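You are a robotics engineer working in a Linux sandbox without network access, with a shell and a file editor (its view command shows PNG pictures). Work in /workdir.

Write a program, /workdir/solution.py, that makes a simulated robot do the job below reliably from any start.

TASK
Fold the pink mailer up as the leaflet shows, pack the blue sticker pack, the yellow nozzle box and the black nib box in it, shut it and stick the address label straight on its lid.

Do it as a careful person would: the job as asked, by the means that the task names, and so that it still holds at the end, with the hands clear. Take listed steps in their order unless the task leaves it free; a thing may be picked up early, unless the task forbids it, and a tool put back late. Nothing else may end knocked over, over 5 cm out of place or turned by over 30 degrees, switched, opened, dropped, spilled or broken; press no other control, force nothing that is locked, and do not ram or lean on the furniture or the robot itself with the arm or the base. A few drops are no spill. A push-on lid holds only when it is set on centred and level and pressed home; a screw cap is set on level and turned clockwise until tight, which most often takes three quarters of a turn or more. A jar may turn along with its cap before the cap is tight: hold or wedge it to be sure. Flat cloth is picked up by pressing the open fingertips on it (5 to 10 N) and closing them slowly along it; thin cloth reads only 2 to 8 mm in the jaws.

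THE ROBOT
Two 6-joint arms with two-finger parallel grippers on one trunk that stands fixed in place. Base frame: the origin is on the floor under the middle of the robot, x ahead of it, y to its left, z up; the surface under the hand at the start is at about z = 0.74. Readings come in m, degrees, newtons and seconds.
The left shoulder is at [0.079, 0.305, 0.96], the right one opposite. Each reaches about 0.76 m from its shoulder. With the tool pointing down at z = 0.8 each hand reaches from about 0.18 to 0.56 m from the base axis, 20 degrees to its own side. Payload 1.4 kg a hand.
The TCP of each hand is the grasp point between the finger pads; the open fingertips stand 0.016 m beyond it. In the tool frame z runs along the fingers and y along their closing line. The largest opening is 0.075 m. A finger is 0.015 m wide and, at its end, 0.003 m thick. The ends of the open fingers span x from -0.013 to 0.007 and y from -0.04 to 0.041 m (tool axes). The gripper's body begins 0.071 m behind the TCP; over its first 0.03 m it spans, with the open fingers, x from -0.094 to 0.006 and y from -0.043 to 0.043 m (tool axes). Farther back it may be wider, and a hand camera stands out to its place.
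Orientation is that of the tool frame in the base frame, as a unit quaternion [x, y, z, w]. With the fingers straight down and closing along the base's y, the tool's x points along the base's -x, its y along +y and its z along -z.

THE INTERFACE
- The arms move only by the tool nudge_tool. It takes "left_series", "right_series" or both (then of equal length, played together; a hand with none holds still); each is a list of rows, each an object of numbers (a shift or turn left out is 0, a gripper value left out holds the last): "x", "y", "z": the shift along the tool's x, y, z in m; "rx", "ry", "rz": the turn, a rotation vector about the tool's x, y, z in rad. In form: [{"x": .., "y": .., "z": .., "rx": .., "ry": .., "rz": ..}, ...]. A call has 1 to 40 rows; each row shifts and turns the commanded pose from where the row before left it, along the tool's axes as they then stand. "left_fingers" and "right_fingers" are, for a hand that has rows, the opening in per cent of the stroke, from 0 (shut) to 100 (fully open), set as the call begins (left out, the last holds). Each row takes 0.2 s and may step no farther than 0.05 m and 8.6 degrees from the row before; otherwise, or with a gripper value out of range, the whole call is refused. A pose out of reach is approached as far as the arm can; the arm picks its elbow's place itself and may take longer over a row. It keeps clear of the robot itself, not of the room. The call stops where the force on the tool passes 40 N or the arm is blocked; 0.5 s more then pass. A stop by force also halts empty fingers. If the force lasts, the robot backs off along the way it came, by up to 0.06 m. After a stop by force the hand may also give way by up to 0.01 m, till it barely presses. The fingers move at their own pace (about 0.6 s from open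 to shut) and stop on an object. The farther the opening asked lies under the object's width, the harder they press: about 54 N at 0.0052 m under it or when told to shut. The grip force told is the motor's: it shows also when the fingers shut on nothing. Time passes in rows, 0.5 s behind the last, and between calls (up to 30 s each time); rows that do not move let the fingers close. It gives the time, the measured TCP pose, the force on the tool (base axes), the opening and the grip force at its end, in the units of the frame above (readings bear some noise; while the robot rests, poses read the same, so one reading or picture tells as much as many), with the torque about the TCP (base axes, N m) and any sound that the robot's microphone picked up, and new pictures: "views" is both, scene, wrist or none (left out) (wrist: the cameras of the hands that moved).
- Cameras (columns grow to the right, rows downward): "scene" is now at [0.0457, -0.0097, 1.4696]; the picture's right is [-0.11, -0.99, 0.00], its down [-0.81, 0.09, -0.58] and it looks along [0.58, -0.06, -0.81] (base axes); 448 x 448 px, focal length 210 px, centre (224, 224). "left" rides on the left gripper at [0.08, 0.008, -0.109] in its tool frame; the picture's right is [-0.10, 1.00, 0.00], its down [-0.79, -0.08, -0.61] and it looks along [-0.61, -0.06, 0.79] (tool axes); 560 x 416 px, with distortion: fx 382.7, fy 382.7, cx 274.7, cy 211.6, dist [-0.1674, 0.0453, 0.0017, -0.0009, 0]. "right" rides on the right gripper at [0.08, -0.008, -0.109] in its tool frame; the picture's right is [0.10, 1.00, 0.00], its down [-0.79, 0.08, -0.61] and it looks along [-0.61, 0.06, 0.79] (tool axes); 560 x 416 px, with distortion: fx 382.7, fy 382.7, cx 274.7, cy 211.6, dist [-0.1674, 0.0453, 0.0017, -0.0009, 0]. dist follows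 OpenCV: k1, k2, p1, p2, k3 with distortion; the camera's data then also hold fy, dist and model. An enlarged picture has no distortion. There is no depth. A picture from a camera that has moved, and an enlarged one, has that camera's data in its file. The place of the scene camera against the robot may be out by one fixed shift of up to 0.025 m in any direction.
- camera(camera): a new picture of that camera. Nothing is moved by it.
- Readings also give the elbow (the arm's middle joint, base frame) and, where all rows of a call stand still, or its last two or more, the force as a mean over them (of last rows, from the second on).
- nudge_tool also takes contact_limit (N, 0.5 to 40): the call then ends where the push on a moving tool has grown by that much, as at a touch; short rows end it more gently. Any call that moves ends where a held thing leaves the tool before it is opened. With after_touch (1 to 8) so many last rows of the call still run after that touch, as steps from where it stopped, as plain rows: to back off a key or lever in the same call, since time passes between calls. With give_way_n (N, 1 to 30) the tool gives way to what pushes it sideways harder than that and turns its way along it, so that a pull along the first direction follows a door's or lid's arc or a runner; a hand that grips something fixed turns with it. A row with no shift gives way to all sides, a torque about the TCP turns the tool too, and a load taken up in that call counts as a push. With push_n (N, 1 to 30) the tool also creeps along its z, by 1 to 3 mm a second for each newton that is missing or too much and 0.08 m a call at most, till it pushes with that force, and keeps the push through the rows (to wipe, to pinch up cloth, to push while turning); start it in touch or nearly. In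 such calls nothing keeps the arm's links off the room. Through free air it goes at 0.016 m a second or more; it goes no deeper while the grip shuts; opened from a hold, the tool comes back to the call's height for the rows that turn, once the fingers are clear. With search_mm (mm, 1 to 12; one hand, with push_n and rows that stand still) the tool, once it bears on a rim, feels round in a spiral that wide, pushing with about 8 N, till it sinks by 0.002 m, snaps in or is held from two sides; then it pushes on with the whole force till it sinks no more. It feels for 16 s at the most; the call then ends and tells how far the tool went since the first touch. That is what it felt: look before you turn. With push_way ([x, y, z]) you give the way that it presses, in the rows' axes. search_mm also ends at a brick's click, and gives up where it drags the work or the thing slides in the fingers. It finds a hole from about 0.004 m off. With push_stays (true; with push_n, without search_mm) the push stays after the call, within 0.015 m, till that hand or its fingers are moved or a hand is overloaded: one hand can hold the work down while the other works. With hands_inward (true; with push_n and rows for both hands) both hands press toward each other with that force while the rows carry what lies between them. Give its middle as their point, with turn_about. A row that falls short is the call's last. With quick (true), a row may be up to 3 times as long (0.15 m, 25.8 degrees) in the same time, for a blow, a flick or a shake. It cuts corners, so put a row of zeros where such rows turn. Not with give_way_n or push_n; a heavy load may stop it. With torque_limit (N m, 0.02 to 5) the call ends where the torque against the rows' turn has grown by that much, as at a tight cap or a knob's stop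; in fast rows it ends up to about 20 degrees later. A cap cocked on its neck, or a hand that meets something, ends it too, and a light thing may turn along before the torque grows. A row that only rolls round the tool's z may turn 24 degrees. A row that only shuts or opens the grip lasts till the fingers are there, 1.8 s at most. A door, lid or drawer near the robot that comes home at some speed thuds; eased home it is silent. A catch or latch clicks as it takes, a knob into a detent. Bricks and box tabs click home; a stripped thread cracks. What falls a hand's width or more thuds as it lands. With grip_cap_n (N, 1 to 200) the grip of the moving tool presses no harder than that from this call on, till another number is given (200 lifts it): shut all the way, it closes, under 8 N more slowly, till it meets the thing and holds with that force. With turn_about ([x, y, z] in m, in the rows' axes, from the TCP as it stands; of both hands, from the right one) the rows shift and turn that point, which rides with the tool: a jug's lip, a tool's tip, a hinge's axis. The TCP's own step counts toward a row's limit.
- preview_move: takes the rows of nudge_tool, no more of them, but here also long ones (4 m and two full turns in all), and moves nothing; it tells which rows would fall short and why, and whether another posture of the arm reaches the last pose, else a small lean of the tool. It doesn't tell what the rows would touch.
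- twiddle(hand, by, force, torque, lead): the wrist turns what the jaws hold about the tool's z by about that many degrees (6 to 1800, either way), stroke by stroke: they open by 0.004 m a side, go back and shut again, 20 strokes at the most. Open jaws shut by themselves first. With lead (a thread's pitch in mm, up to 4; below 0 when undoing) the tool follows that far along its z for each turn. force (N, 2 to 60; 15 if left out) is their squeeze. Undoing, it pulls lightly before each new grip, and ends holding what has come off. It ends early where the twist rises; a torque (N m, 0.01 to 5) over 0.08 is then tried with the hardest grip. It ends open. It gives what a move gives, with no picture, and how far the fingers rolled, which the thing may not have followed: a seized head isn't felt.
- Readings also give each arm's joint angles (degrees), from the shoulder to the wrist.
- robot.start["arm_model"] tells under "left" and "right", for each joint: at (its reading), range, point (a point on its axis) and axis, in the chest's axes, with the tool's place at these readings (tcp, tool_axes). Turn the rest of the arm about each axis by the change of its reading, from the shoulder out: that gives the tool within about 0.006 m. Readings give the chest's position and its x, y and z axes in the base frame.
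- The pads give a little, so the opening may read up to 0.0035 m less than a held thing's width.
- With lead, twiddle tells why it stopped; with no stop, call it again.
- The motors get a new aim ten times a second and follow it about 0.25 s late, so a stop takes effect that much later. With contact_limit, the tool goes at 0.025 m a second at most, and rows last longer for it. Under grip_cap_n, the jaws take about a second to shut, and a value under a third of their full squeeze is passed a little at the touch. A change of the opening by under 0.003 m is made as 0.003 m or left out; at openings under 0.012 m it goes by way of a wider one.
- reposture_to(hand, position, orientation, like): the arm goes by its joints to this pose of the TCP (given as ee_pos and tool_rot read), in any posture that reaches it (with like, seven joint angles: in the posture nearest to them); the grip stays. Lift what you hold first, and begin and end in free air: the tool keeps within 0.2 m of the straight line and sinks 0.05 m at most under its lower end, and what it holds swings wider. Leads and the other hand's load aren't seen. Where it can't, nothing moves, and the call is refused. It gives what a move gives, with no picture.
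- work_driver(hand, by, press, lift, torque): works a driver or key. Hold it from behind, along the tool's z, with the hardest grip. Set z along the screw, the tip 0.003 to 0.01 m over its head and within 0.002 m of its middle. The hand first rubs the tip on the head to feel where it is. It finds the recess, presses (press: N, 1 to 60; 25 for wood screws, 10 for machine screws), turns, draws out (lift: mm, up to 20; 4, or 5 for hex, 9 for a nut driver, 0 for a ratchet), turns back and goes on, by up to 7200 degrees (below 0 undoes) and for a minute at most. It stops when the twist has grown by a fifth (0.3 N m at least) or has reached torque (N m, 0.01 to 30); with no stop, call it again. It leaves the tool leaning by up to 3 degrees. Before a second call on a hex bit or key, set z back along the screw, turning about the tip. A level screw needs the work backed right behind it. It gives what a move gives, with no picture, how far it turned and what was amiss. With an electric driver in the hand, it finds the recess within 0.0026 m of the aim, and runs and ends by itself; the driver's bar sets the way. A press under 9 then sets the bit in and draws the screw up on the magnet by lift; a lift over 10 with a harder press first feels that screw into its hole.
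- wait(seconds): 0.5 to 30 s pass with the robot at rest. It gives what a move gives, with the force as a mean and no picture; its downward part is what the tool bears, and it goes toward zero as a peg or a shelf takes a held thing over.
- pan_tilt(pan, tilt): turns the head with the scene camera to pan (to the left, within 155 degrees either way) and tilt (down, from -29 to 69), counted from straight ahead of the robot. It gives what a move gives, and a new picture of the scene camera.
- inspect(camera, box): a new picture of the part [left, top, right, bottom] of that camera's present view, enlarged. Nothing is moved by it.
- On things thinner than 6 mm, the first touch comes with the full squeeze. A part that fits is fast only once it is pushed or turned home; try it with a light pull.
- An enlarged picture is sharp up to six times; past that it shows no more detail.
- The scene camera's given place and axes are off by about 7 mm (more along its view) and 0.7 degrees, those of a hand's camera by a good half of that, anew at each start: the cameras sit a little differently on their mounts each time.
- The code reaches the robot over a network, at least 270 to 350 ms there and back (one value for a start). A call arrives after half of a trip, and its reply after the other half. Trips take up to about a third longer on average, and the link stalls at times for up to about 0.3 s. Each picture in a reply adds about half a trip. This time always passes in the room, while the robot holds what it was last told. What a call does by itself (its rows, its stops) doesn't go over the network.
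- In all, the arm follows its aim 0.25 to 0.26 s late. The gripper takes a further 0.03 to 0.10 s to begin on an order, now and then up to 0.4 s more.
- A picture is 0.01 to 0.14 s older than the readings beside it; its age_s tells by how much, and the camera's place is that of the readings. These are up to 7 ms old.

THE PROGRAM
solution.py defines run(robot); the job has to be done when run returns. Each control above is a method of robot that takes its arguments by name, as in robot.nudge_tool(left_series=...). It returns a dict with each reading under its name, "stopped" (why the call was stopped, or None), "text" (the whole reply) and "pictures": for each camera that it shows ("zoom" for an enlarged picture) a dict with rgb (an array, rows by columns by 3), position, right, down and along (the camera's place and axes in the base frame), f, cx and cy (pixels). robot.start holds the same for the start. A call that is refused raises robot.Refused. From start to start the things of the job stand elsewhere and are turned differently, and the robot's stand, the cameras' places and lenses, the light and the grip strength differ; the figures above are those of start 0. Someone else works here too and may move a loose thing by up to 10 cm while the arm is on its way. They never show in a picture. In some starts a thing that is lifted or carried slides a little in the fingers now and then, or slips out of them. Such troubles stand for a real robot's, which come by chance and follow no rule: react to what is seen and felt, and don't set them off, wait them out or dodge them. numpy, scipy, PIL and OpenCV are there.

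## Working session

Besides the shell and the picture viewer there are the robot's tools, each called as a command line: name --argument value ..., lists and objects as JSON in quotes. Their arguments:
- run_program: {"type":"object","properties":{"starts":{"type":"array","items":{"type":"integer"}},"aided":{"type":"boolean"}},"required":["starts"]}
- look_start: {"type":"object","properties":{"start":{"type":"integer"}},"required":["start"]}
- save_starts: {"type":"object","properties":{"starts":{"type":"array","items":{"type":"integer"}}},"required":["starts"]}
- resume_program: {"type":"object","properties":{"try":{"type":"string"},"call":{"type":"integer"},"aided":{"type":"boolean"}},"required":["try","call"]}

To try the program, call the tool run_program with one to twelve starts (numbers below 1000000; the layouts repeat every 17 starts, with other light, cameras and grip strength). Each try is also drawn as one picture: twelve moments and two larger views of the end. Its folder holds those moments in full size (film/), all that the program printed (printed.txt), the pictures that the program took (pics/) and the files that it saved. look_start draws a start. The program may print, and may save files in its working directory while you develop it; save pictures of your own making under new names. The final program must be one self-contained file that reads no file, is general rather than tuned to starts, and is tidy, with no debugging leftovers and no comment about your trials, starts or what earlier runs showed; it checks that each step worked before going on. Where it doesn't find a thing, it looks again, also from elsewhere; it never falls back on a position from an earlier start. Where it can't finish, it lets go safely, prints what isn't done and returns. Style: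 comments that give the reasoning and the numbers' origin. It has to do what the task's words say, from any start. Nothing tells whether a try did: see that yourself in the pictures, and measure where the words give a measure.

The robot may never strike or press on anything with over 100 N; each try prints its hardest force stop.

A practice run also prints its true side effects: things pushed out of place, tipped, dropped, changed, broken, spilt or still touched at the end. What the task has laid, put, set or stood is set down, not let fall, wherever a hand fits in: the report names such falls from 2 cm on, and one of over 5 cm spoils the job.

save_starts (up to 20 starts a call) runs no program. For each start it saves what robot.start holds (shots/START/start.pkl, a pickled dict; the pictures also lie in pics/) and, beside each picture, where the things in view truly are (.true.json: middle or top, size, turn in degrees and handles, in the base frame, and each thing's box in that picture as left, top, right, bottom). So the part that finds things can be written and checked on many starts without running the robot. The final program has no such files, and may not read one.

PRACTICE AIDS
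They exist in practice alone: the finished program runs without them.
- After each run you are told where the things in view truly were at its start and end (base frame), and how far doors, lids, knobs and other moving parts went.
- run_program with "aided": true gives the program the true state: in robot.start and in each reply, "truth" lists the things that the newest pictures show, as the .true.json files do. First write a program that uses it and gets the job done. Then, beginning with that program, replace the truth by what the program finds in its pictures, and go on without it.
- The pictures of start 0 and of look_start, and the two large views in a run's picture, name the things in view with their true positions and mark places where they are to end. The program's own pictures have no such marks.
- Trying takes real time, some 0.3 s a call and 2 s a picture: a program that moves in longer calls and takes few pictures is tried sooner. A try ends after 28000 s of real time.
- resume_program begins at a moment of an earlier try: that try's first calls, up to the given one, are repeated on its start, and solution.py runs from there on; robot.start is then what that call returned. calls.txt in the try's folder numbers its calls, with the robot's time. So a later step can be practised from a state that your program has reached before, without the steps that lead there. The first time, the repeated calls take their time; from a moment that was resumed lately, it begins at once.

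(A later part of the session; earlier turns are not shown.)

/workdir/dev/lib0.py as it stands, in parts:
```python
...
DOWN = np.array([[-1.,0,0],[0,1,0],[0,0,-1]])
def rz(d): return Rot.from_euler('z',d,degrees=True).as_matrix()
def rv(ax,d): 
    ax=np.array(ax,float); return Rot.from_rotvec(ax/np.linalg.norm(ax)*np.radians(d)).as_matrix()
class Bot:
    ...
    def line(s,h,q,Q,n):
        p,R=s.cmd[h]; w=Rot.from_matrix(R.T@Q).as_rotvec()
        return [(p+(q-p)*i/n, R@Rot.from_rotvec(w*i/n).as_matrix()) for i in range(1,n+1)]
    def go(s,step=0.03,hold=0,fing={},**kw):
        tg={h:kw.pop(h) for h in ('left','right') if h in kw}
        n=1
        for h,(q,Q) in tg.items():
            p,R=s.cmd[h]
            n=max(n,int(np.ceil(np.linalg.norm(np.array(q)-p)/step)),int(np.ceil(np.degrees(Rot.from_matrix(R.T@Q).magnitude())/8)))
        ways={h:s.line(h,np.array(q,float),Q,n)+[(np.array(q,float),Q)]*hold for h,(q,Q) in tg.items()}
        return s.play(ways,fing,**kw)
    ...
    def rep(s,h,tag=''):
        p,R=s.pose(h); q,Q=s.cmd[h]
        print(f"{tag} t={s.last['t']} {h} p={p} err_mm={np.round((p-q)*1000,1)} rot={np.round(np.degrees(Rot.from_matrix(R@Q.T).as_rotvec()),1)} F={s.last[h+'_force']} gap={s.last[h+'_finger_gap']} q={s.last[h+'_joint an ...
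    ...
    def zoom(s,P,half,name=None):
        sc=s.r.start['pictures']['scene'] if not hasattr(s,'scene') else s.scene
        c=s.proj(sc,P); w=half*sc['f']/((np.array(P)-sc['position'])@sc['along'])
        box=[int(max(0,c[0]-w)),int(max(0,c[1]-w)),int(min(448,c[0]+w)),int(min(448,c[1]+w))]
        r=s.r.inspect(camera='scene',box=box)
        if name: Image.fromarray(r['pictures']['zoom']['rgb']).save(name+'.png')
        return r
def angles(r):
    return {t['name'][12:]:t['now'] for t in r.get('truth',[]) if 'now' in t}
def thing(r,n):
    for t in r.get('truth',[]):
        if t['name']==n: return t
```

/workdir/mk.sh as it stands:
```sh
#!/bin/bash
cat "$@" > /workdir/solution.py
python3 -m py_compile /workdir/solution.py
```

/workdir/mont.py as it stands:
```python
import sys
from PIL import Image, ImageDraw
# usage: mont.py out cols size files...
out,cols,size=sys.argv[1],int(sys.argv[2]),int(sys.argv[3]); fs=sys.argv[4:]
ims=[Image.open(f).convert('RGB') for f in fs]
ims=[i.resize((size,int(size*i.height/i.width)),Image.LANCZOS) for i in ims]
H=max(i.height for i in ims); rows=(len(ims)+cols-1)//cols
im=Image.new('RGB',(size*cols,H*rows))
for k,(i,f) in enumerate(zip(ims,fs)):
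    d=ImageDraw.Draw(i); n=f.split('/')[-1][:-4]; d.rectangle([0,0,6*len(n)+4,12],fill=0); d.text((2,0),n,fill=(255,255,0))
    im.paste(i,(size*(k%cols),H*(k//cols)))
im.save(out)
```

View /workdir/pics/a.png

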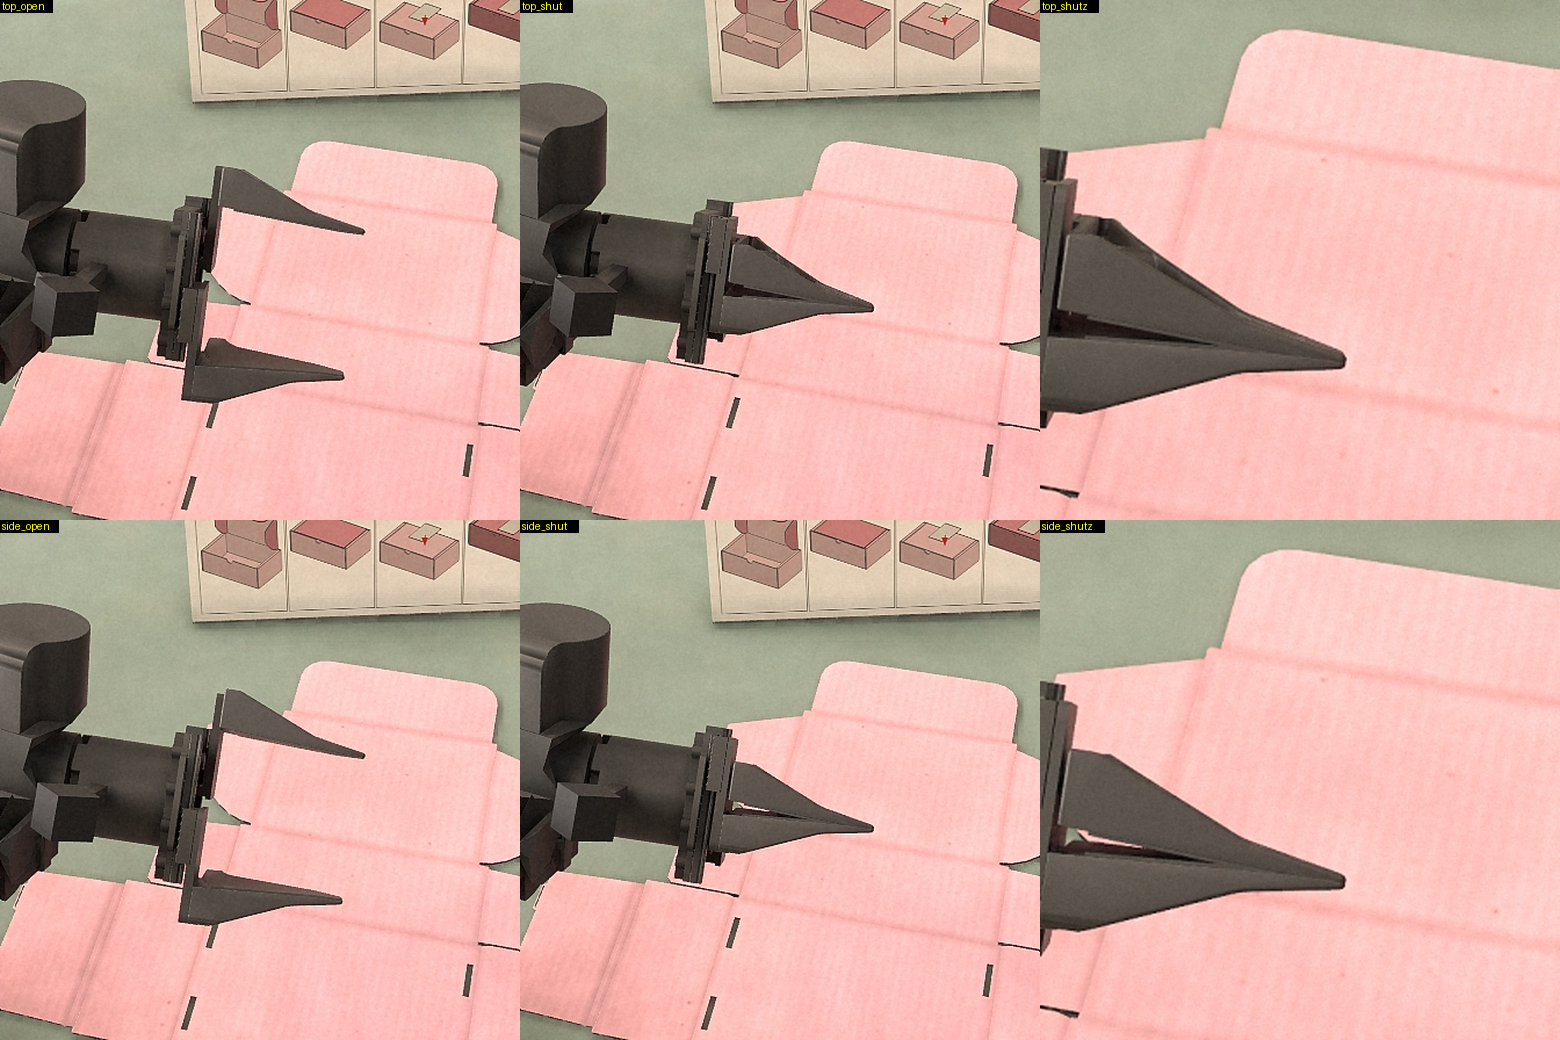

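```bash
cd /workdir; cat > dev/kin.py <<'EOF'
import numpy as np
from scipy.spatial.transform import Rotation as Rot
def _rod(a,t):
    K=np.array([[0,-a[2],a[1]],[a[2],0,-a[0]],[-a[1],a[0],0]]); return np.eye(3)+np.sin(t)*K+(1-np.cos(t))*K@K
class Arm:
    def __init__(s,start,h):
        m=start['arm_model'][h]; J=[0,1,3,4,5,6]; c=np.array([0,0,0.96])
        s.at=np.radians(m['at'])[J]; s.rng=np.radians(m['range'])[J]
        s.pt=np.array(m['point'])[J]+c; s.ax=np.array(m['axis'])[J]; s.ax/=np.linalg.norm(s.ax,axis=1)[:,None]
        s.tcp=np.array(m['tcp'])+c; s.R=Rot.from_matrix(np.array(m['tool_axes']).T).as_matrix()
    def fk(s,q,full=False):
        R=np.eye(3); t=np.zeros(3); P=[];A=[]
        for i in range(6):
            p=R@s.pt[i]+t; a=R@s.ax[i]; P.append(p);A.append(a)
            M=_rod(a,q[i]-s.at[i]); R=M@R; t=M@(t-p)+p
        out=(R@s.tcp+t,R@s.R)
        return out+(np.array(P),np.array(A)) if full else out
    def ik(s,p,R,q0=None,it=60):
        q=np.array(s.at if q0 is None else q0,float)
        for _ in range(it):
            x,Q,P,A=s.fk(q,True)
            e=np.r_[p-x,0.2*Rot.from_matrix(R@Q.T).as_rotvec()]
            if np.linalg.norm(e)<1e-5: break
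            J=np.r_[np.cross(A,x-P).T,0.2*A.T]
            d=J.T@np.linalg.solve(J@J.T+1e-4*np.eye(6),e); d*=min(1,0.4/np.abs(d).max())
            q=np.clip(q+d,s.rng[:,0],s.rng[:,1])
        return q,np.linalg.norm(e)
    def margin(s,q): return np.degrees(np.minimum(q-s.rng[:,0],s.rng[:,1]-q).min())
def frame(z,y):
    z=np.array(z,float);z/=np.linalg.norm(z);y=np.array(y,float);y=y-z*(y@z);y/=np.linalg.norm(y)
    return np.c_[np.cross(y,z),y,z]
EOF
cat > /tmp/t.py <<'EOF'
import sys; sys.path.insert(0,'/workdir/dev')
from kin import *
import pickle
st=pickle.load(open('/workdir/shots/5/start.pkl','rb'))
A=Arm(st,'left')
np.set_printoptions(precision=3,suppress=True)
print(A.fk(np.radians([29.8,19.9,88.2,71.8,89.8,29.6])))
print(A.fk(np.radians([26.2,35.1,109.8,-33.5,19.0,117.0])))
cam=st['pictures']['scene']['position']
for P in ([0.45,0.0,1.05],[0.5,-0.0,1.1],[0.5,0.1,1.15],[0.55,0.05,1.0]):
  P=np.array(P); d=P-cam; d/=np.linalg.norm(d)
  for zz in ([1,-1,0],[1,-2,0],[1,-0.5,0]):
    z=np.array(zz,float); z-=d*(z@d)
    for nm,y in (('top',np.cross(d,z)),('bot',-np.cross(d,z)),('side',d),('side2',-d)):
        q,e=A.ik(P,frame(z,y))
        if e<1e-3: print(P,zz,nm,np.degrees(q).round(),A.margin(q).round())
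EOF
python3 /tmp/t.py
```

```text
(array([0.33 , 0.12 , 0.949]), array([[-1.   ,  0.004, -0.   ],
       [ 0.004,  1.   , -0.004],
       [ 0.   , -0.004, -1.   ]]))
(array([ 0.392, -0.053,  0.995]), array([[-0.683, -0.716, -0.146],
       [ 0.013,  0.187, -0.982],
       [ 0.73 , -0.673, -0.119]]))
[0.45 0.   1.05] [1, -2, 0] bot [ 24.  20. 132. -82.  41. -27.] 6.0
[0.45 0.   1.05] [1, -2, 0] side [ 19.  30. 118. -81.  36.  66.] 7.0
[ 0.5 -0.   1.1] [1, -1, 0] side [ 18.  35. 108. -87.  46.  69.] 1.0
[ 0.5 -0.   1.1] [1, -2, 0] bot [ 21.  23. 115. -71.  35. -30.] 17.0
[ 0.5 -0.   1.1] [1, -2, 0] side [ 16.  33.  99. -68.  31.  63.] 20.0
[0.5  0.1  1.15] [1, -1, 0] bot [ 10.   8. 125. -70.  38. -33.] 18.0
[0.5  0.1  1.15] [1, -1, 0] side [  5.  18. 111. -69.  33.  62.] 19.0
[0.5  0.1  1.15] [1, -2, 0] bot [  8.   6. 117. -47.  26. -43.] 24.0
[0.5  0.1  1.15] [1, -2, 0] side [  4.  17. 101. -45.  23.  50.] 21.0
[0.5  0.1  1.15] [1, -0.5, 0] bot [ 15.  13. 131. -88.  55. -29.] 0.0
[0.5  0.1  1.15] [1, -0.5, 0] side [  8.  21. 119. -88.  49.  67.] 0.0
[0.55 0.05 1.  ] [1, -2, 0] bot [ 13.  39. 113. -83.  31. -29.] 5.0
[0.55 0.05 1.  ] [1, -2, 0] side [  9.  48.  95. -76.  27.  64.] 12.0
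```

```bash
cd /workdir; cat >> dev/lib0.py <<'EOF'
import pickle
_log=open('log.txt','w')
def print(*a,**k):
    _log.write(' '.join(str(x) for x in a)+'\n'); _log.flush()
def frame(z,y):
    z=np.array(z,float);z/=np.linalg.norm(z);y=np.array(y,float);y=y-z*(y@z);y/=np.linalg.norm(y)
    return np.c_[np.cross(y,z),y,z]
EOF
cat > dev/e2.py <<'EOF'
def run(robot):
    b=Bot(robot); keep={}
    m=thing(robot.start,'pink mailer'); a=m['yaw']; c=np.array(m['centre']); M=rz(a)
    for i,(u,v) in enumerate([(-0.15,-0.02),(0.15,-0.02),(0,-0.02),(-0.05,0.21),(0.05,0.21)]):
        keep['b%d'%i]=b.zoom(c+M@[u,v,0],0.14)
    cam=robot.start['pictures']['scene']['position']
    P=np.array([0.5,0,1.1]); d=P-cam; d/=np.linalg.norm(d); z=np.array([1,-2,0.]); z-=d*(z@d)
    b.go(left=([0.4,0.12,1.05],DOWN))
    for nm,y in (('bot',-np.cross(d,z)),('side',d)):
        Q=frame(z,y)
        b.go(left=(P,Q),fing={'left':100},hold=2); b.rep('left',nm)
        keep[nm+'o']=(b.zoom(P-Q[:,2]*0.09,0.14,nm+'_open'),b.last)
        b.go(left=(P,Q),fing={'left':0},hold=3); b.rep('left',nm)
        keep[nm+'s']=(b.zoom(P-Q[:,2]*0.09,0.14,nm+'_shut'),b.last)
        keep[nm+'z']=(b.zoom(P-Q[:,2]*0.03,0.065,nm+'_shutz'),b.last)
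    for i,(p,Q) in enumerate([([0.38,0.0,0.92],DOWN),([0.33,0.0,0.80],DOWN),([0.40,0.05,0.80],rz(-60)@DOWN),([0.40,0.05,0.80],rz(-90)@DOWN),([0.40,0.05,0.80],rv([0,1,0],-30)@DOWN)]):
        b.go(left=(p,Q),hold=2,views='wrist',fing={'left':0 if i%2 else 100}); b.rep('left'); keep['w%d'%i]=b.last
        Image.fromarray(b.last['pictures']['left']['rgb']).save('w%d.png'%i)
        keep['ws%d'%i]=b.zoom(p,0.08,'ws%d'%i)
    pickle.dump(keep,open('keep.pkl','wb'))
EOF
./mk.sh dev/lib0.py dev/e2.py
```

```text
(no output)
```

run_program --starts '[5]' --aided true

```text
start 5: the program ran to its end; ended at 41 s after 26 calls; force stops 0; side effects: none; picture: runs/004_start5/film.png
truly, at the start (base frame, m): pink mailer middle [0.411, -0.052, 0.741], turned -107.0 degrees; blue sticker pack middle [0.557, -0.517, 0.756], turned -114.0 degrees; pink mailer inside top [0.415, -0.053, 0.743], turned -107.0 degrees; yellow nozzle box middle [0.635, -0.552, 0.756], turned -114.0 degrees; black nib box middle [0.479, -0.483, 0.756], turned -114.0 degrees; address label middle [0.353, 0.298, 0.815], turned -78.0 degrees; label feeder middle [0.39, 0.306, 0.777], turned -78.0 degrees; pink mailer left inner wall middle [0.474, 0.155, 0.741], turned to 0.0 degrees (shut 90.0, open 0.0); pink mailer left front ear middle [0.355, 0.1, 0.741], turned to -0.0 degrees (shut 90.0, open 0.0); pink mailer left wall top middle [0.463, 0.119, 0.741], turned to 0.0 degrees (shut 90.0, open 0.0); pink mailer left outer wall middle [0.452, 0.081, 0.741], turned to 0.0 degrees (shut 90.0, open 0.0); order goods board middle [0.557, -0.517, 0.744], turned -114.0 degrees; pink mailer right inner wall middle [0.348, -0.258, 0.741], turned to 0.0 degrees (shut 90.0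, open 0.0); pink mailer front wall middle [0.316, -0.023, 0.741], turned to 0.0 degrees (shut 90.0, open 0.0)
truly, at the end (base frame, m): pink mailer middle [0.411, -0.052, 0.741], turned -107.0 degrees; blue sticker pack middle [0.557, -0.517, 0.756], turned -114.0 degrees; pink mailer inside top [0.415, -0.053, 0.743], turned -107.0 degrees; yellow nozzle box middle [0.635, -0.552, 0.756], turned -114.0 degrees; black nib box middle [0.479, -0.483, 0.756], turned -114.0 degrees; address label middle [0.353, 0.298, 0.815], turned -78.0 degrees; pink mailer left front ear middle [0.355, 0.1, 0.741], turned to -0.0 degrees (shut 90.0, open 0.0); pink mailer left wall top middle [0.463, 0.119, 0.741], turned to 0.0 degrees (shut 90.0, open 0.0); pink mailer left outer wall middle [0.452, 0.081, 0.741], turned to 0.0 degrees (shut 90.0, open 0.0); pink mailer left inner wall middle [0.474, 0.155, 0.741], turned to 0.0 degrees (shut 90.0, open 0.0); pink mailer front wall middle [0.316, -0.023, 0.741], turned to 0.0 degrees (shut 90.0, open 0.0); label feeder middle [0.39, 0.306, 0.777], turned -78.0 degrees; pink mailer left back ear middle [0.543, 0.043, 0.741], turned to 0.0 degrees (shut 90.0, open 0.0); pink mailer back wall middle [0.506, -0.081, 0.741], turned to -0.0 degrees (shut 90.0, open 0.0); pink mailer right front ear middle [0.28, -0.146, 0.741], turned to -0.0 degrees (shut 90.0, open 0.0); pink mailer left lid wing middle [0.635, 0.004, 0.741], turned to 0.0 degrees (shut 90.0, open 0.0)
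truly, parts that move: pink mailer left inner wall turns from 90 (shut) to 0 (open) degrees: 0 at the start, 0 to 0 on the way, 0 at the end; pink mailer left front ear turns from 90 (shut) to 0 (open) degrees: -0 at the start, -0 to -0 on the way, -0 at the end; pink mailer left wall top turns from 90 (shut) to 0 (open) degrees: 0 at the start, 0 to 0 on the way, 0 at the end; pink mailer left outer wall turns from 90 (shut) to 0 (open) degrees: 0 at the start, 0 to 0 on the way, 0 at the end; pink mailer right inner wall turns from 90 (shut) to 0 (open) degrees: 0 at the start, 0 to 0 on the way, 0 at the end; pink mailer front wall turns from 90 (shut) to 0 (open) degrees: 0 at the start, 0 to 0 on the way, 0 at the end; pink mailer left back ear turns from 90 (shut) to 0 (open) degrees: 0 at the start, 0 to 0 on the way, 0 at the end; pink mailer back wall turns from 90 (shut) to 0 (open) degrees: -0 at the start, -0 to -0 on the way, -0 at the end
```

```bash
cd /workdir; d=$(ls -d runs/* | tail -1); ls $d; cat $d/log.txt; python3 mont.py pics/a.png 3 560 $d/bot_*.png $d/side_*.png;  python3 mont.py pics/b.png 4 448 $d/w?.png $d/ws?.png
```

```text
bot_open.png
bot_shut.png
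bot_shutz.png
calls.txt
film
film.png
keep.pkl
log.txt
pics
printed.txt
side_open.png
side_shut.png
side_shutz.png
solution.py
w0.png
w1.png
w2.png
w3.png
w4.png
ws0.png
ws1.png
ws2.png
ws3.png
ws4.png
bot t=9.7 left p=[0.4669 0.086  1.0664] err_mm=[-33.1  86.  -33.6] rot=[0.7 1.8 1.8] F=[-2.2, -0.3, 0.8] gap=0.075 q=[9.9, 18.0, 0.0, 132.7, -88.2, 26.4, -23.2]
bot t=12.3 left p=[0.4664 0.0859 1.0661] err_mm=[-33.6  85.9 -33.9] rot=[0.7 1.8 1.5] F=[-0.6, -0.3, -0.2] gap=0.0 q=[9.8, 18.2, 0.0, 132.6, -88.6, 26.1, -22.8]
side t=17.2 left p=[0.4677 0.0855 1.0661] err_mm=[-32.3  85.5 -33.9] rot=[0.8 2.  1.7] F=[-1.0, -1.2, 0.0] gap=0.075 q=[6.2, 28.4, 0.0, 116.7, -86.6, 23.1, 71.4]
side t=19.8 left p=[0.4674 0.0851 1.0658] err_mm=[-32.6  85.1 -34.2] rot=[0.8 2.  1.7] F=[0.0, -0.9, 1.1] gap=0.0 q=[6.3, 28.5, 0.0, 116.7, -86.6, 23.1, 71.4]
 t=25.1 left p=[0.3406 0.0851 0.8912] err_mm=[-39.4  85.1 -28.8] rot=[0.9 1.6 1.1] F=[-1.5, 1.3, 0.1] gap=0.075 q=[33.3, 29.8, 0.0, 87.5, 64.6, 89.8, 34.5]
 t=28.2 left p=[0.2873 0.0882 0.7742] err_mm=[-42.7  88.2 -25.8] rot=[0.9 1.7 1.5] F=[0.8, 0.0, 1.1] gap=0.0 q=[37.7, 32.9, 0.0, 112.7, 36.3, 89.7, 39.1]
 t=32.0 left p=[0.355  0.1374 0.7697] err_mm=[-45.   87.4 -30.3] rot=[1.  1.7 1.6] F=[2.0, -1.8, -2.0] gap=0.075 q=[32.1, 39.1, 0.0, 103.0, 39.9, 89.8, -26.3]
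 t=35.0 left p=[0.3558 0.138  0.7698] err_mm=[-44.2  88.  -30.2] rot=[1.1 2.1 1.8] F=[1.8, -1.0, -0.7] gap=0.0 q=[34.6, 36.9, 0.0, 106.9, 38.7, 89.7, -53.6]
 t=39.6 left p=[0.3562 0.1373 0.7708] err_mm=[-43.8  87.3 -29.2] rot=[0.8 1.8 1.4] F=[1.7, -1.2, -1.7] gap=0.075 q=[32.9, 22.3, 0.0, 133.3, 1.0, 106.1, 30.8]
```

View /workdir/pics/a.png

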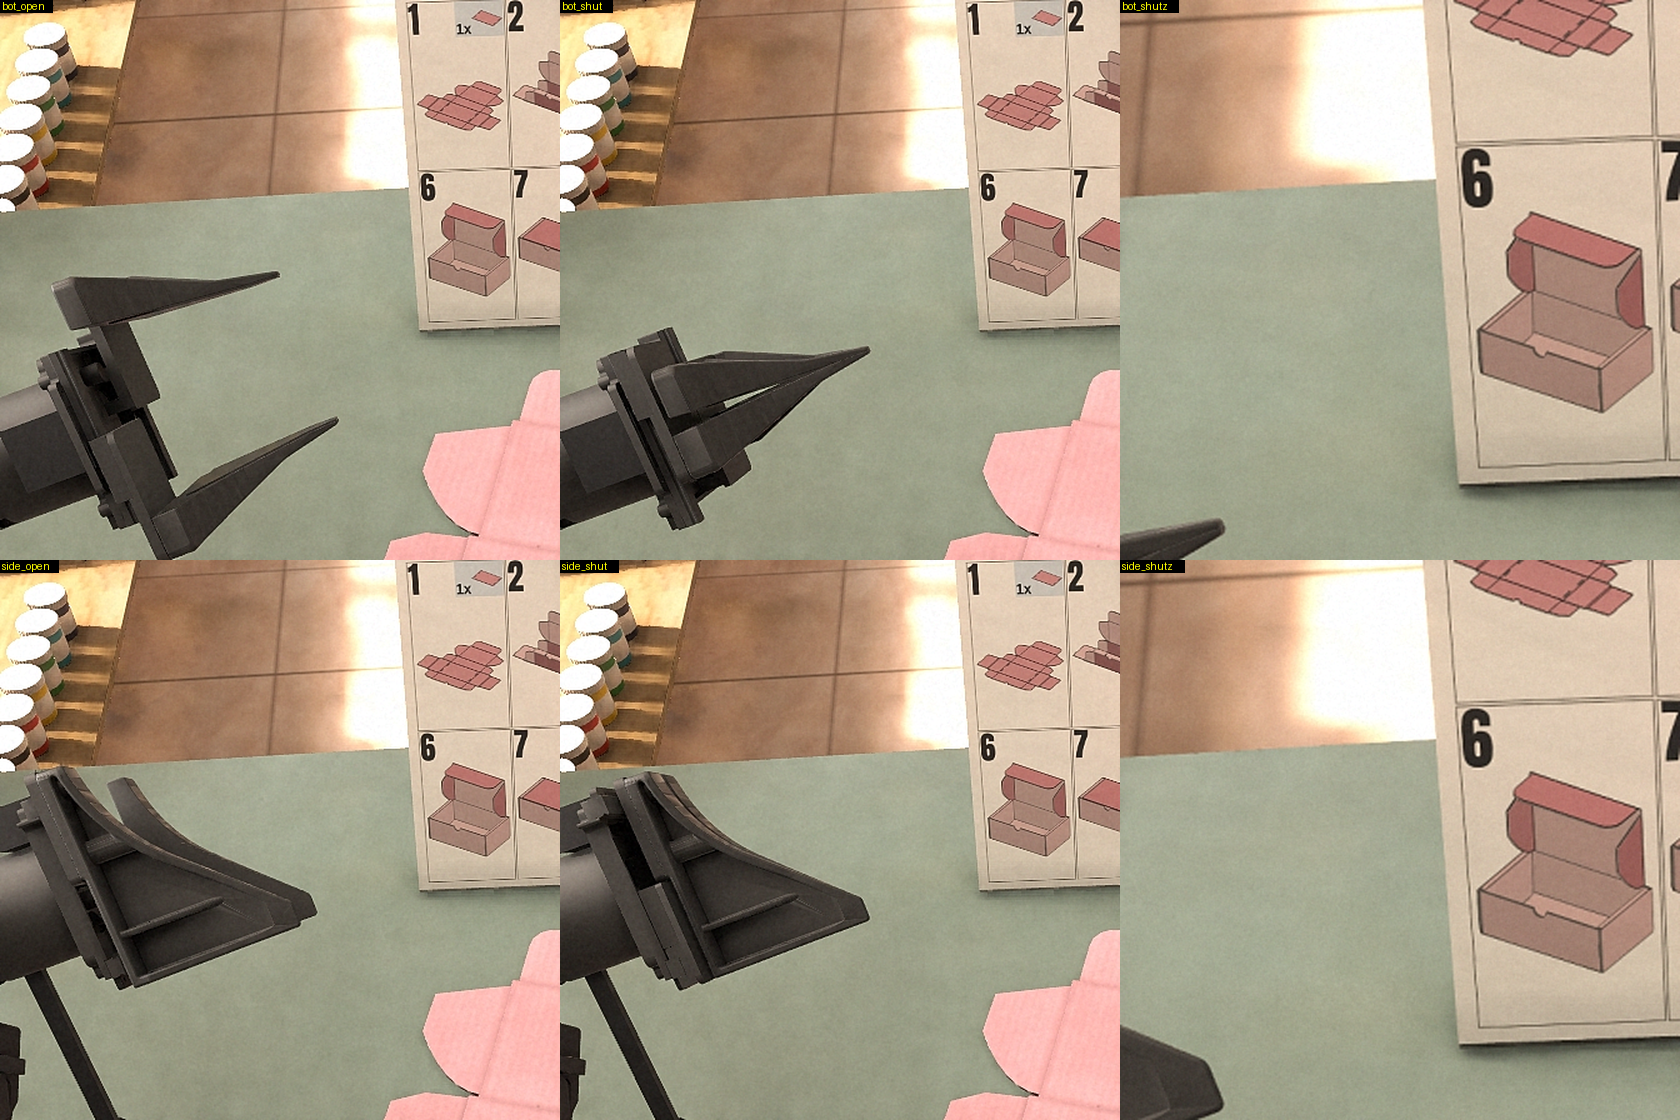

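View /workdir/pics/b.png

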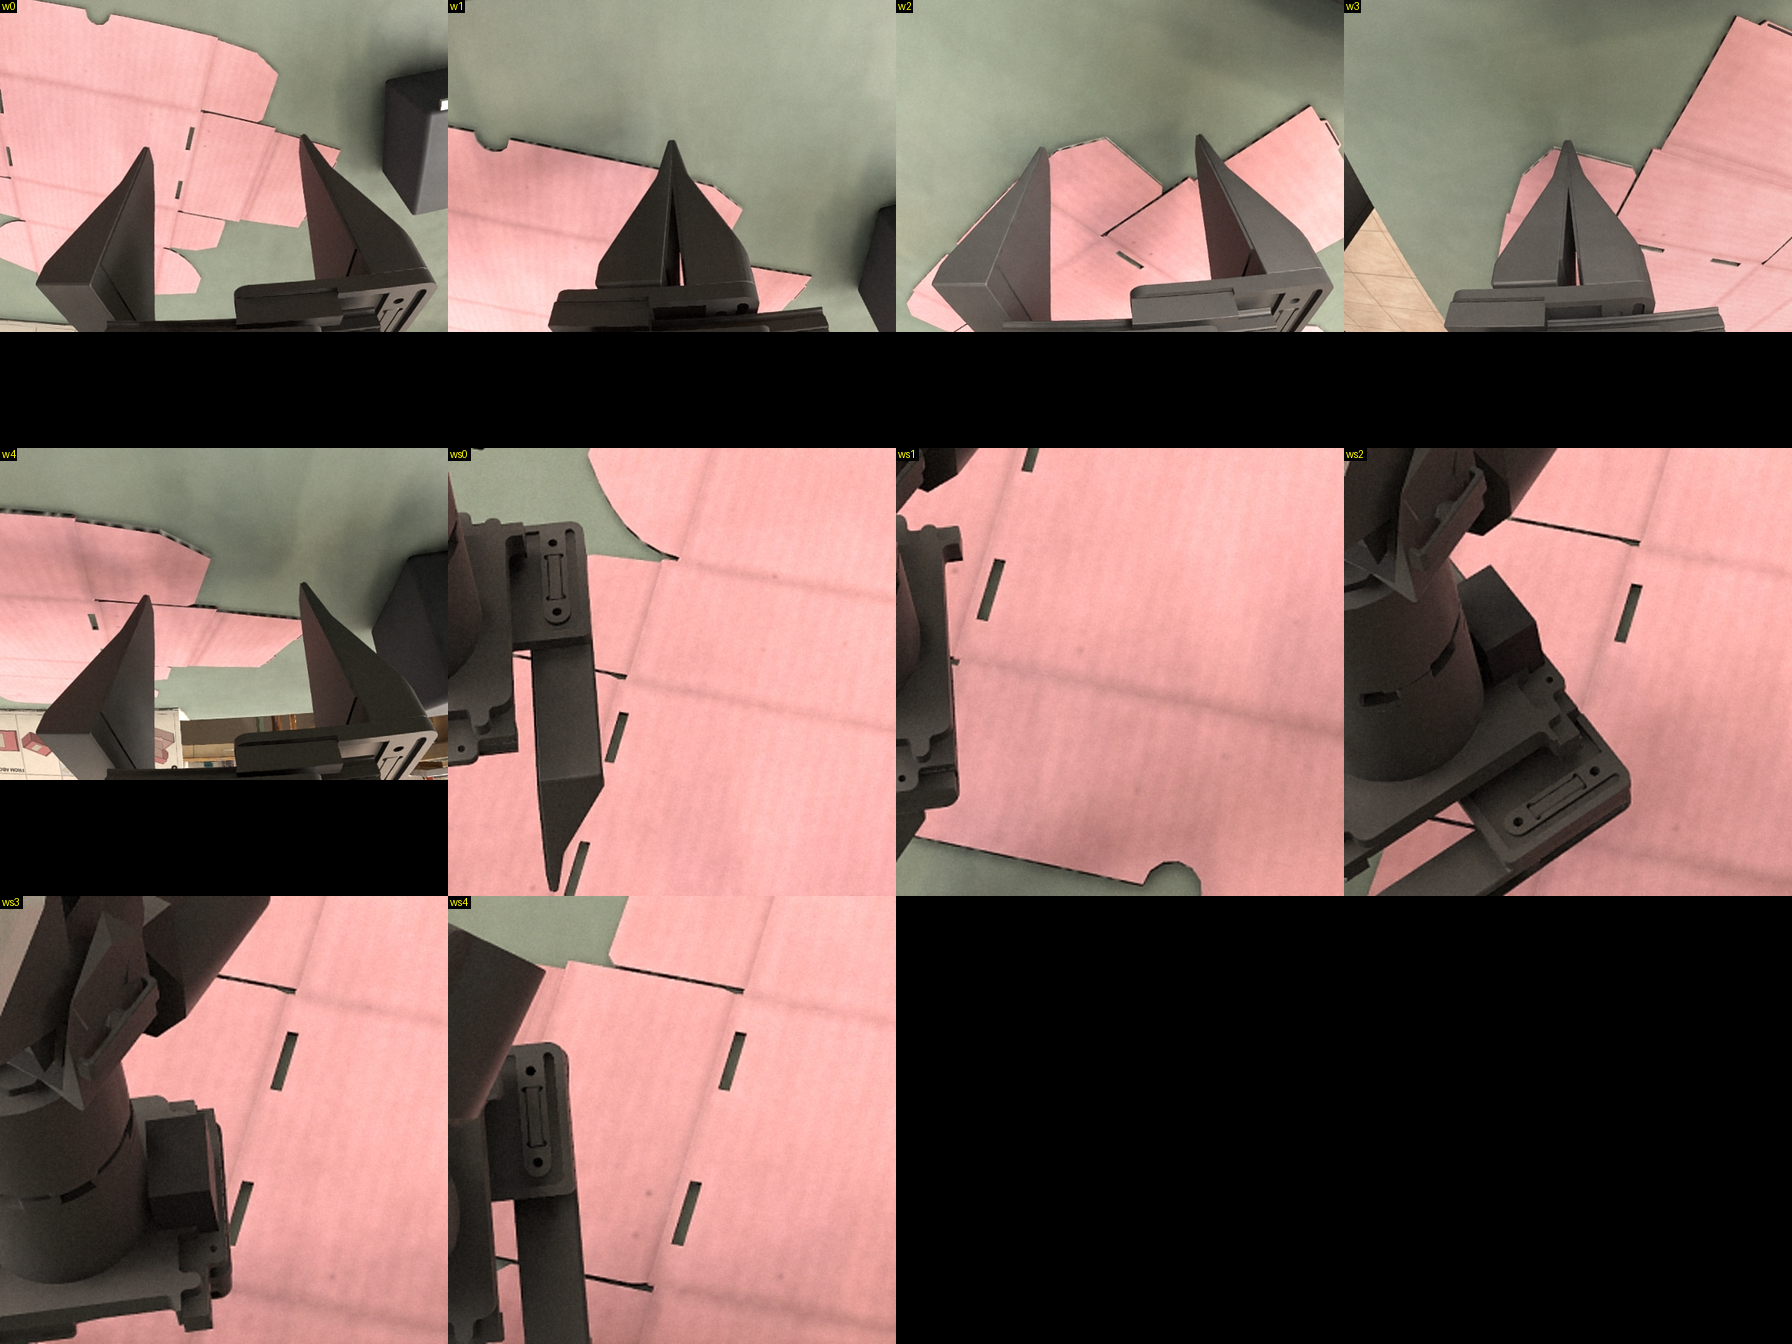

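```bash
cd /workdir; cat > /tmp/t.py <<'EOF'
import sys; sys.path.insert(0,'/workdir/dev')
from kin import *
import pickle, cv2
K=pickle.load(open('/workdir/runs/004_start5/keep.pkl','rb'))
def proj(pic,P):
    d=P-pic['position']; z=d@pic['along']
    return np.stack([pic['cx']+pic['f']*(d@pic['right'])/z, pic['cy']+pic['f']*(d@pic['down'])/z],-1)
def rect(pic,o,a,b,ra,rb,s):
    A,B=np.meshgrid(np.arange(ra[0],ra[1],1/s),np.arange(rb[1],rb[0],-1/s))
    P=o+A[...,None]*a/1000+B[...,None]*b/1000
    m=(proj(pic,P)-0.5).astype(np.float32)
    return cv2.remap(pic['rgb'],m[...,0],m[...,1],cv2.INTER_CUBIC)
def grid(im,ra,rb,s,st=10):
    im=im.copy()
    for a in range(int(np.ceil(ra[0]/st))*st,ra[1],st):
        x=int((a-ra[0])*s); ov=im.copy(); cv2.line(ov,(x,0),(x,im.shape[0]),(0,255,255) if a%50 else (255,255,0),1); im=cv2.addWeighted(ov,.35,im,.65,0)
        if a%20==0: cv2.putText(im,str(a),(x,12),0,0.4,(0,0,255))
    for b in range(int(np.ceil(rb[0]/st))*st,rb[1],st):
        y=int((rb[1]-b)*s); ov=im.copy(); cv2.line(ov,(0,y),(im.shape[1],y),(0,255,255) if b%50 else (255,255,0),1); im=cv2.addWeighted(ov,.35,im,.65,0)
        if b%20==0: cv2.putText(im,str(b),(0,y),0,0.4,(0,0,255))
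    return im
if __name__=='__main__':
    out=[]
    for k in ('sides','bots'):
        z,l=K[k]; p=np.array(l['left_ee_pos']); R=Rot.from_quat(l['left_tool_rot']).as_matrix()
        ra=(-130,40); rb=(-120,50) if k=='sides' else (-85,85)
        im=rect(z['pictures']['zoom'],p+(0 if k=='sides' else R[:,0]*-0.03),R[:,2],R[:,0] if k=='sides' else R[:,1],ra,rb,4)
        im=(255*(im/255.)**0.6).astype(np.uint8)
        out.append(grid(im,ra,rb,4))
    cv2.imwrite('/workdir/pics/a.png',np.hstack(out)[...,::-1])
    # blank
    a=np.radians(-107); u=np.array([np.cos(a),np.sin(a),0]); v=np.array([-u[1],u[0],0]); o=np.array([0.411,-0.052,0.743])
    ra=(-270,270); rb=(-150,340); s=3; acc=None
    for i in range(5):
        im=rect(K['b%d'%i]['pictures']['zoom'],o,u,v,ra,rb,s)
        acc=im if acc is None else np.where(cv2.erode(im.min(2),np.ones((9,9)))[...,None]>0,im,acc)
    cv2.imwrite('/workdir/pics/blank_rect.png',acc[...,::-1])
    cv2.imwrite('/workdir/pics/b.png',grid(acc,ra,rb,s)[...,::-1])
EOF
cp /tmp/t.py dev/rect.py; python3 /tmp/t.py; python3 -c "
import pickle
K=pickle.load(open('/workdir/runs/004_start5/keep.pkl','rb'))
print(K['boto'][1]['text'][-900:]); print(K['boto'][1]['stopped'])"
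```

```text
t: 9.7
left_ee_pos: [0.4669, 0.086, 1.0664]
left_tool_rot: [0.557, 0.295, -0.188, 0.753]
left_force: [-2.2, -0.3, 0.8]
left_mean force: [-2.75, -0.27, 1.04]
left_wrist_torque: [0.03, 0.02, 0.02]
left_finger_gap: 0.075
left_gripper_force: 0.1
left_joint angles: [9.9, 18.0, 0.0, 132.7, -88.2, 26.4, -23.2]
left_elbow: [0.1601, 0.283, 1.2111]
right_ee_pos: [0.2153, -0.62, 0.9577]
right_tool_rot: [0.002, 1.0, -0.005, -0.003]
right_force: [0.3, -0.2, 0.4]
right_mean force: [0.06, -0.16, -0.03]
right_wrist_torque: [0.01, 0.01, 0.02]
right_finger_gap: 0.075
right_gripper_force: 0.0
right_joint angles: [-57.9, 23.0, 0.0, 81.9, 74.7, 90.5, -57.6]
right_elbow: [0.1262, -0.4041, 1.203]
left joints allow a turn about the tool's z of: [10.0, -130.0]
chest position: [0.0001, 0.0, 0.96]
chest axes: [[1.0, 0.0, 0.0], [0.0, 1.0, 0.0], [0.0, 0.0, 1.0]]
head pan, tilt: [-4.7, 54.8]
None
```

View /workdir/pics/a.png

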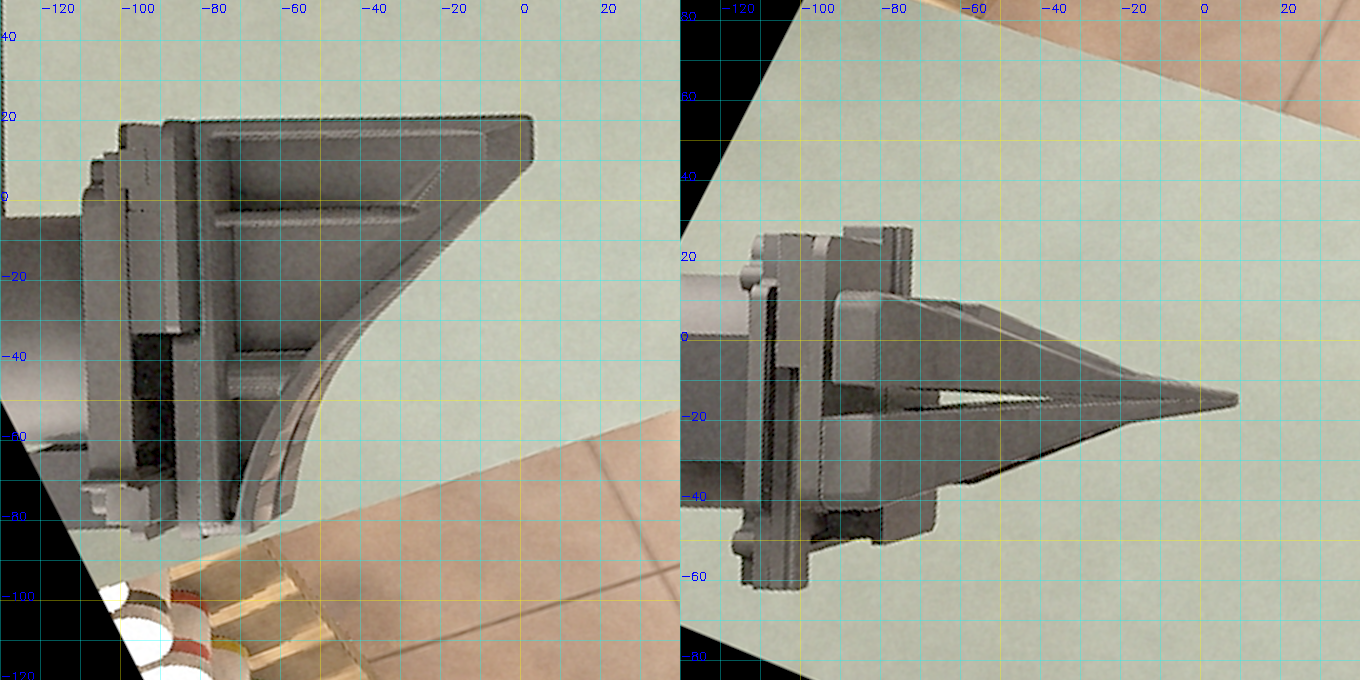

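View /workdir/pics/b.png

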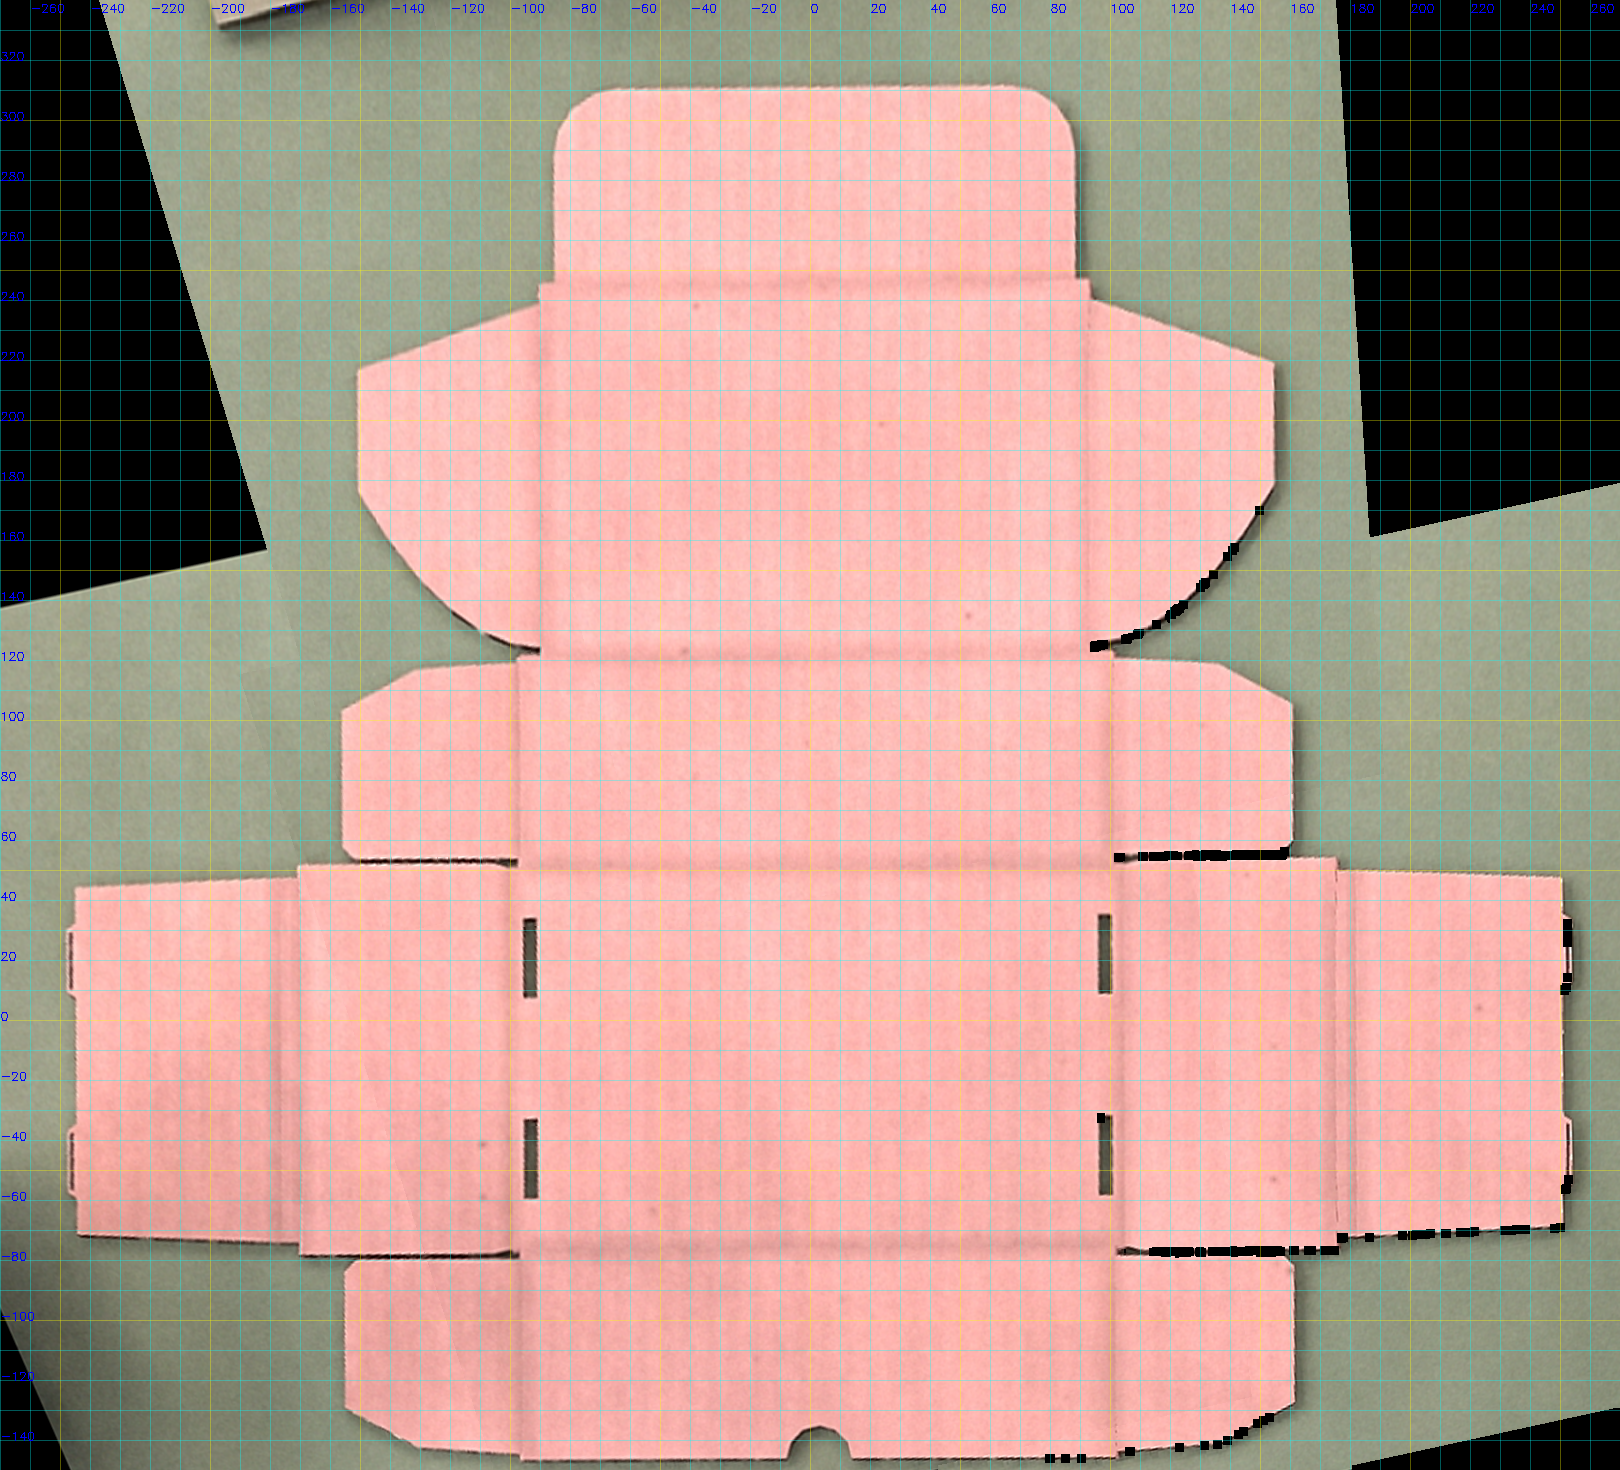

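```bash
cd /workdir
cat > dev/e3.py <<'EOF'
def run(robot):
    b=Bot(robot)
    m=thing(robot.start,'pink mailer'); a=m['yaw']; c=np.array(m['centre']); c[2]=0.74; M=rz(a)
    U,V,Z=M.T
    def P(u,v,z,R): return (c+M@np.array([u,v,z])/1000-R[:,2]*0.016,R)
    def st(tag,h='left'):
        b.rep(h,tag)
    def look(n):
        r=b.zoom(c+M@[0,-0.04,0.02],0.17,n); t=thing(r,'pink mailer'); print('   ',n,t['centre'],t['yaw'],t['tilt'],angles(r))
    RR=frame(-Z,V*-1) ; RR=rz(30)@DOWN
    tl=np.radians(25); RL=frame(-Z*np.cos(tl)+V*np.sin(tl),V)
    b.go(left=([0.28,0.15,0.9],RL),right=([0.35,-0.3,0.9],RR),fing={'left':0,'right':0})
    b.go(left=P(-50,-160,30,RL),right=P(70,35,30,RR),hold=1); st('pre'); st('pre','right')
    for z in (15,10,6,3,0,-3,-6,-9):
        b.go(right=P(70,35,z,RR),left=P(-50,-160,max(z,-3),RL),hold=2); st(z,'right'); st(z)
    look('a0')
    for v in (-145,-140,-135,-130,-125):
        b.go(left=P(-50,v,-1,RL),hold=2,views='wrist'); st(v); print(angles(b.last))
        Image.fromarray(b.last['pictures']['left']['rgb']).save('w%d.png'%-v)
    look('a1')
    for z in (3,7,12,20):
        b.go(left=P(-50,-125,z,RL),hold=2,step=0.002); st(z); look('z%d'%z)
EOF
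./mk.sh dev/lib0.py dev/e3.py; cat > last.sh <<'EOF'
ls -d /workdir/runs/* | tail -${1:-1} | head -1
EOF
chmod +x last.sh
```

```text
(no output)
```

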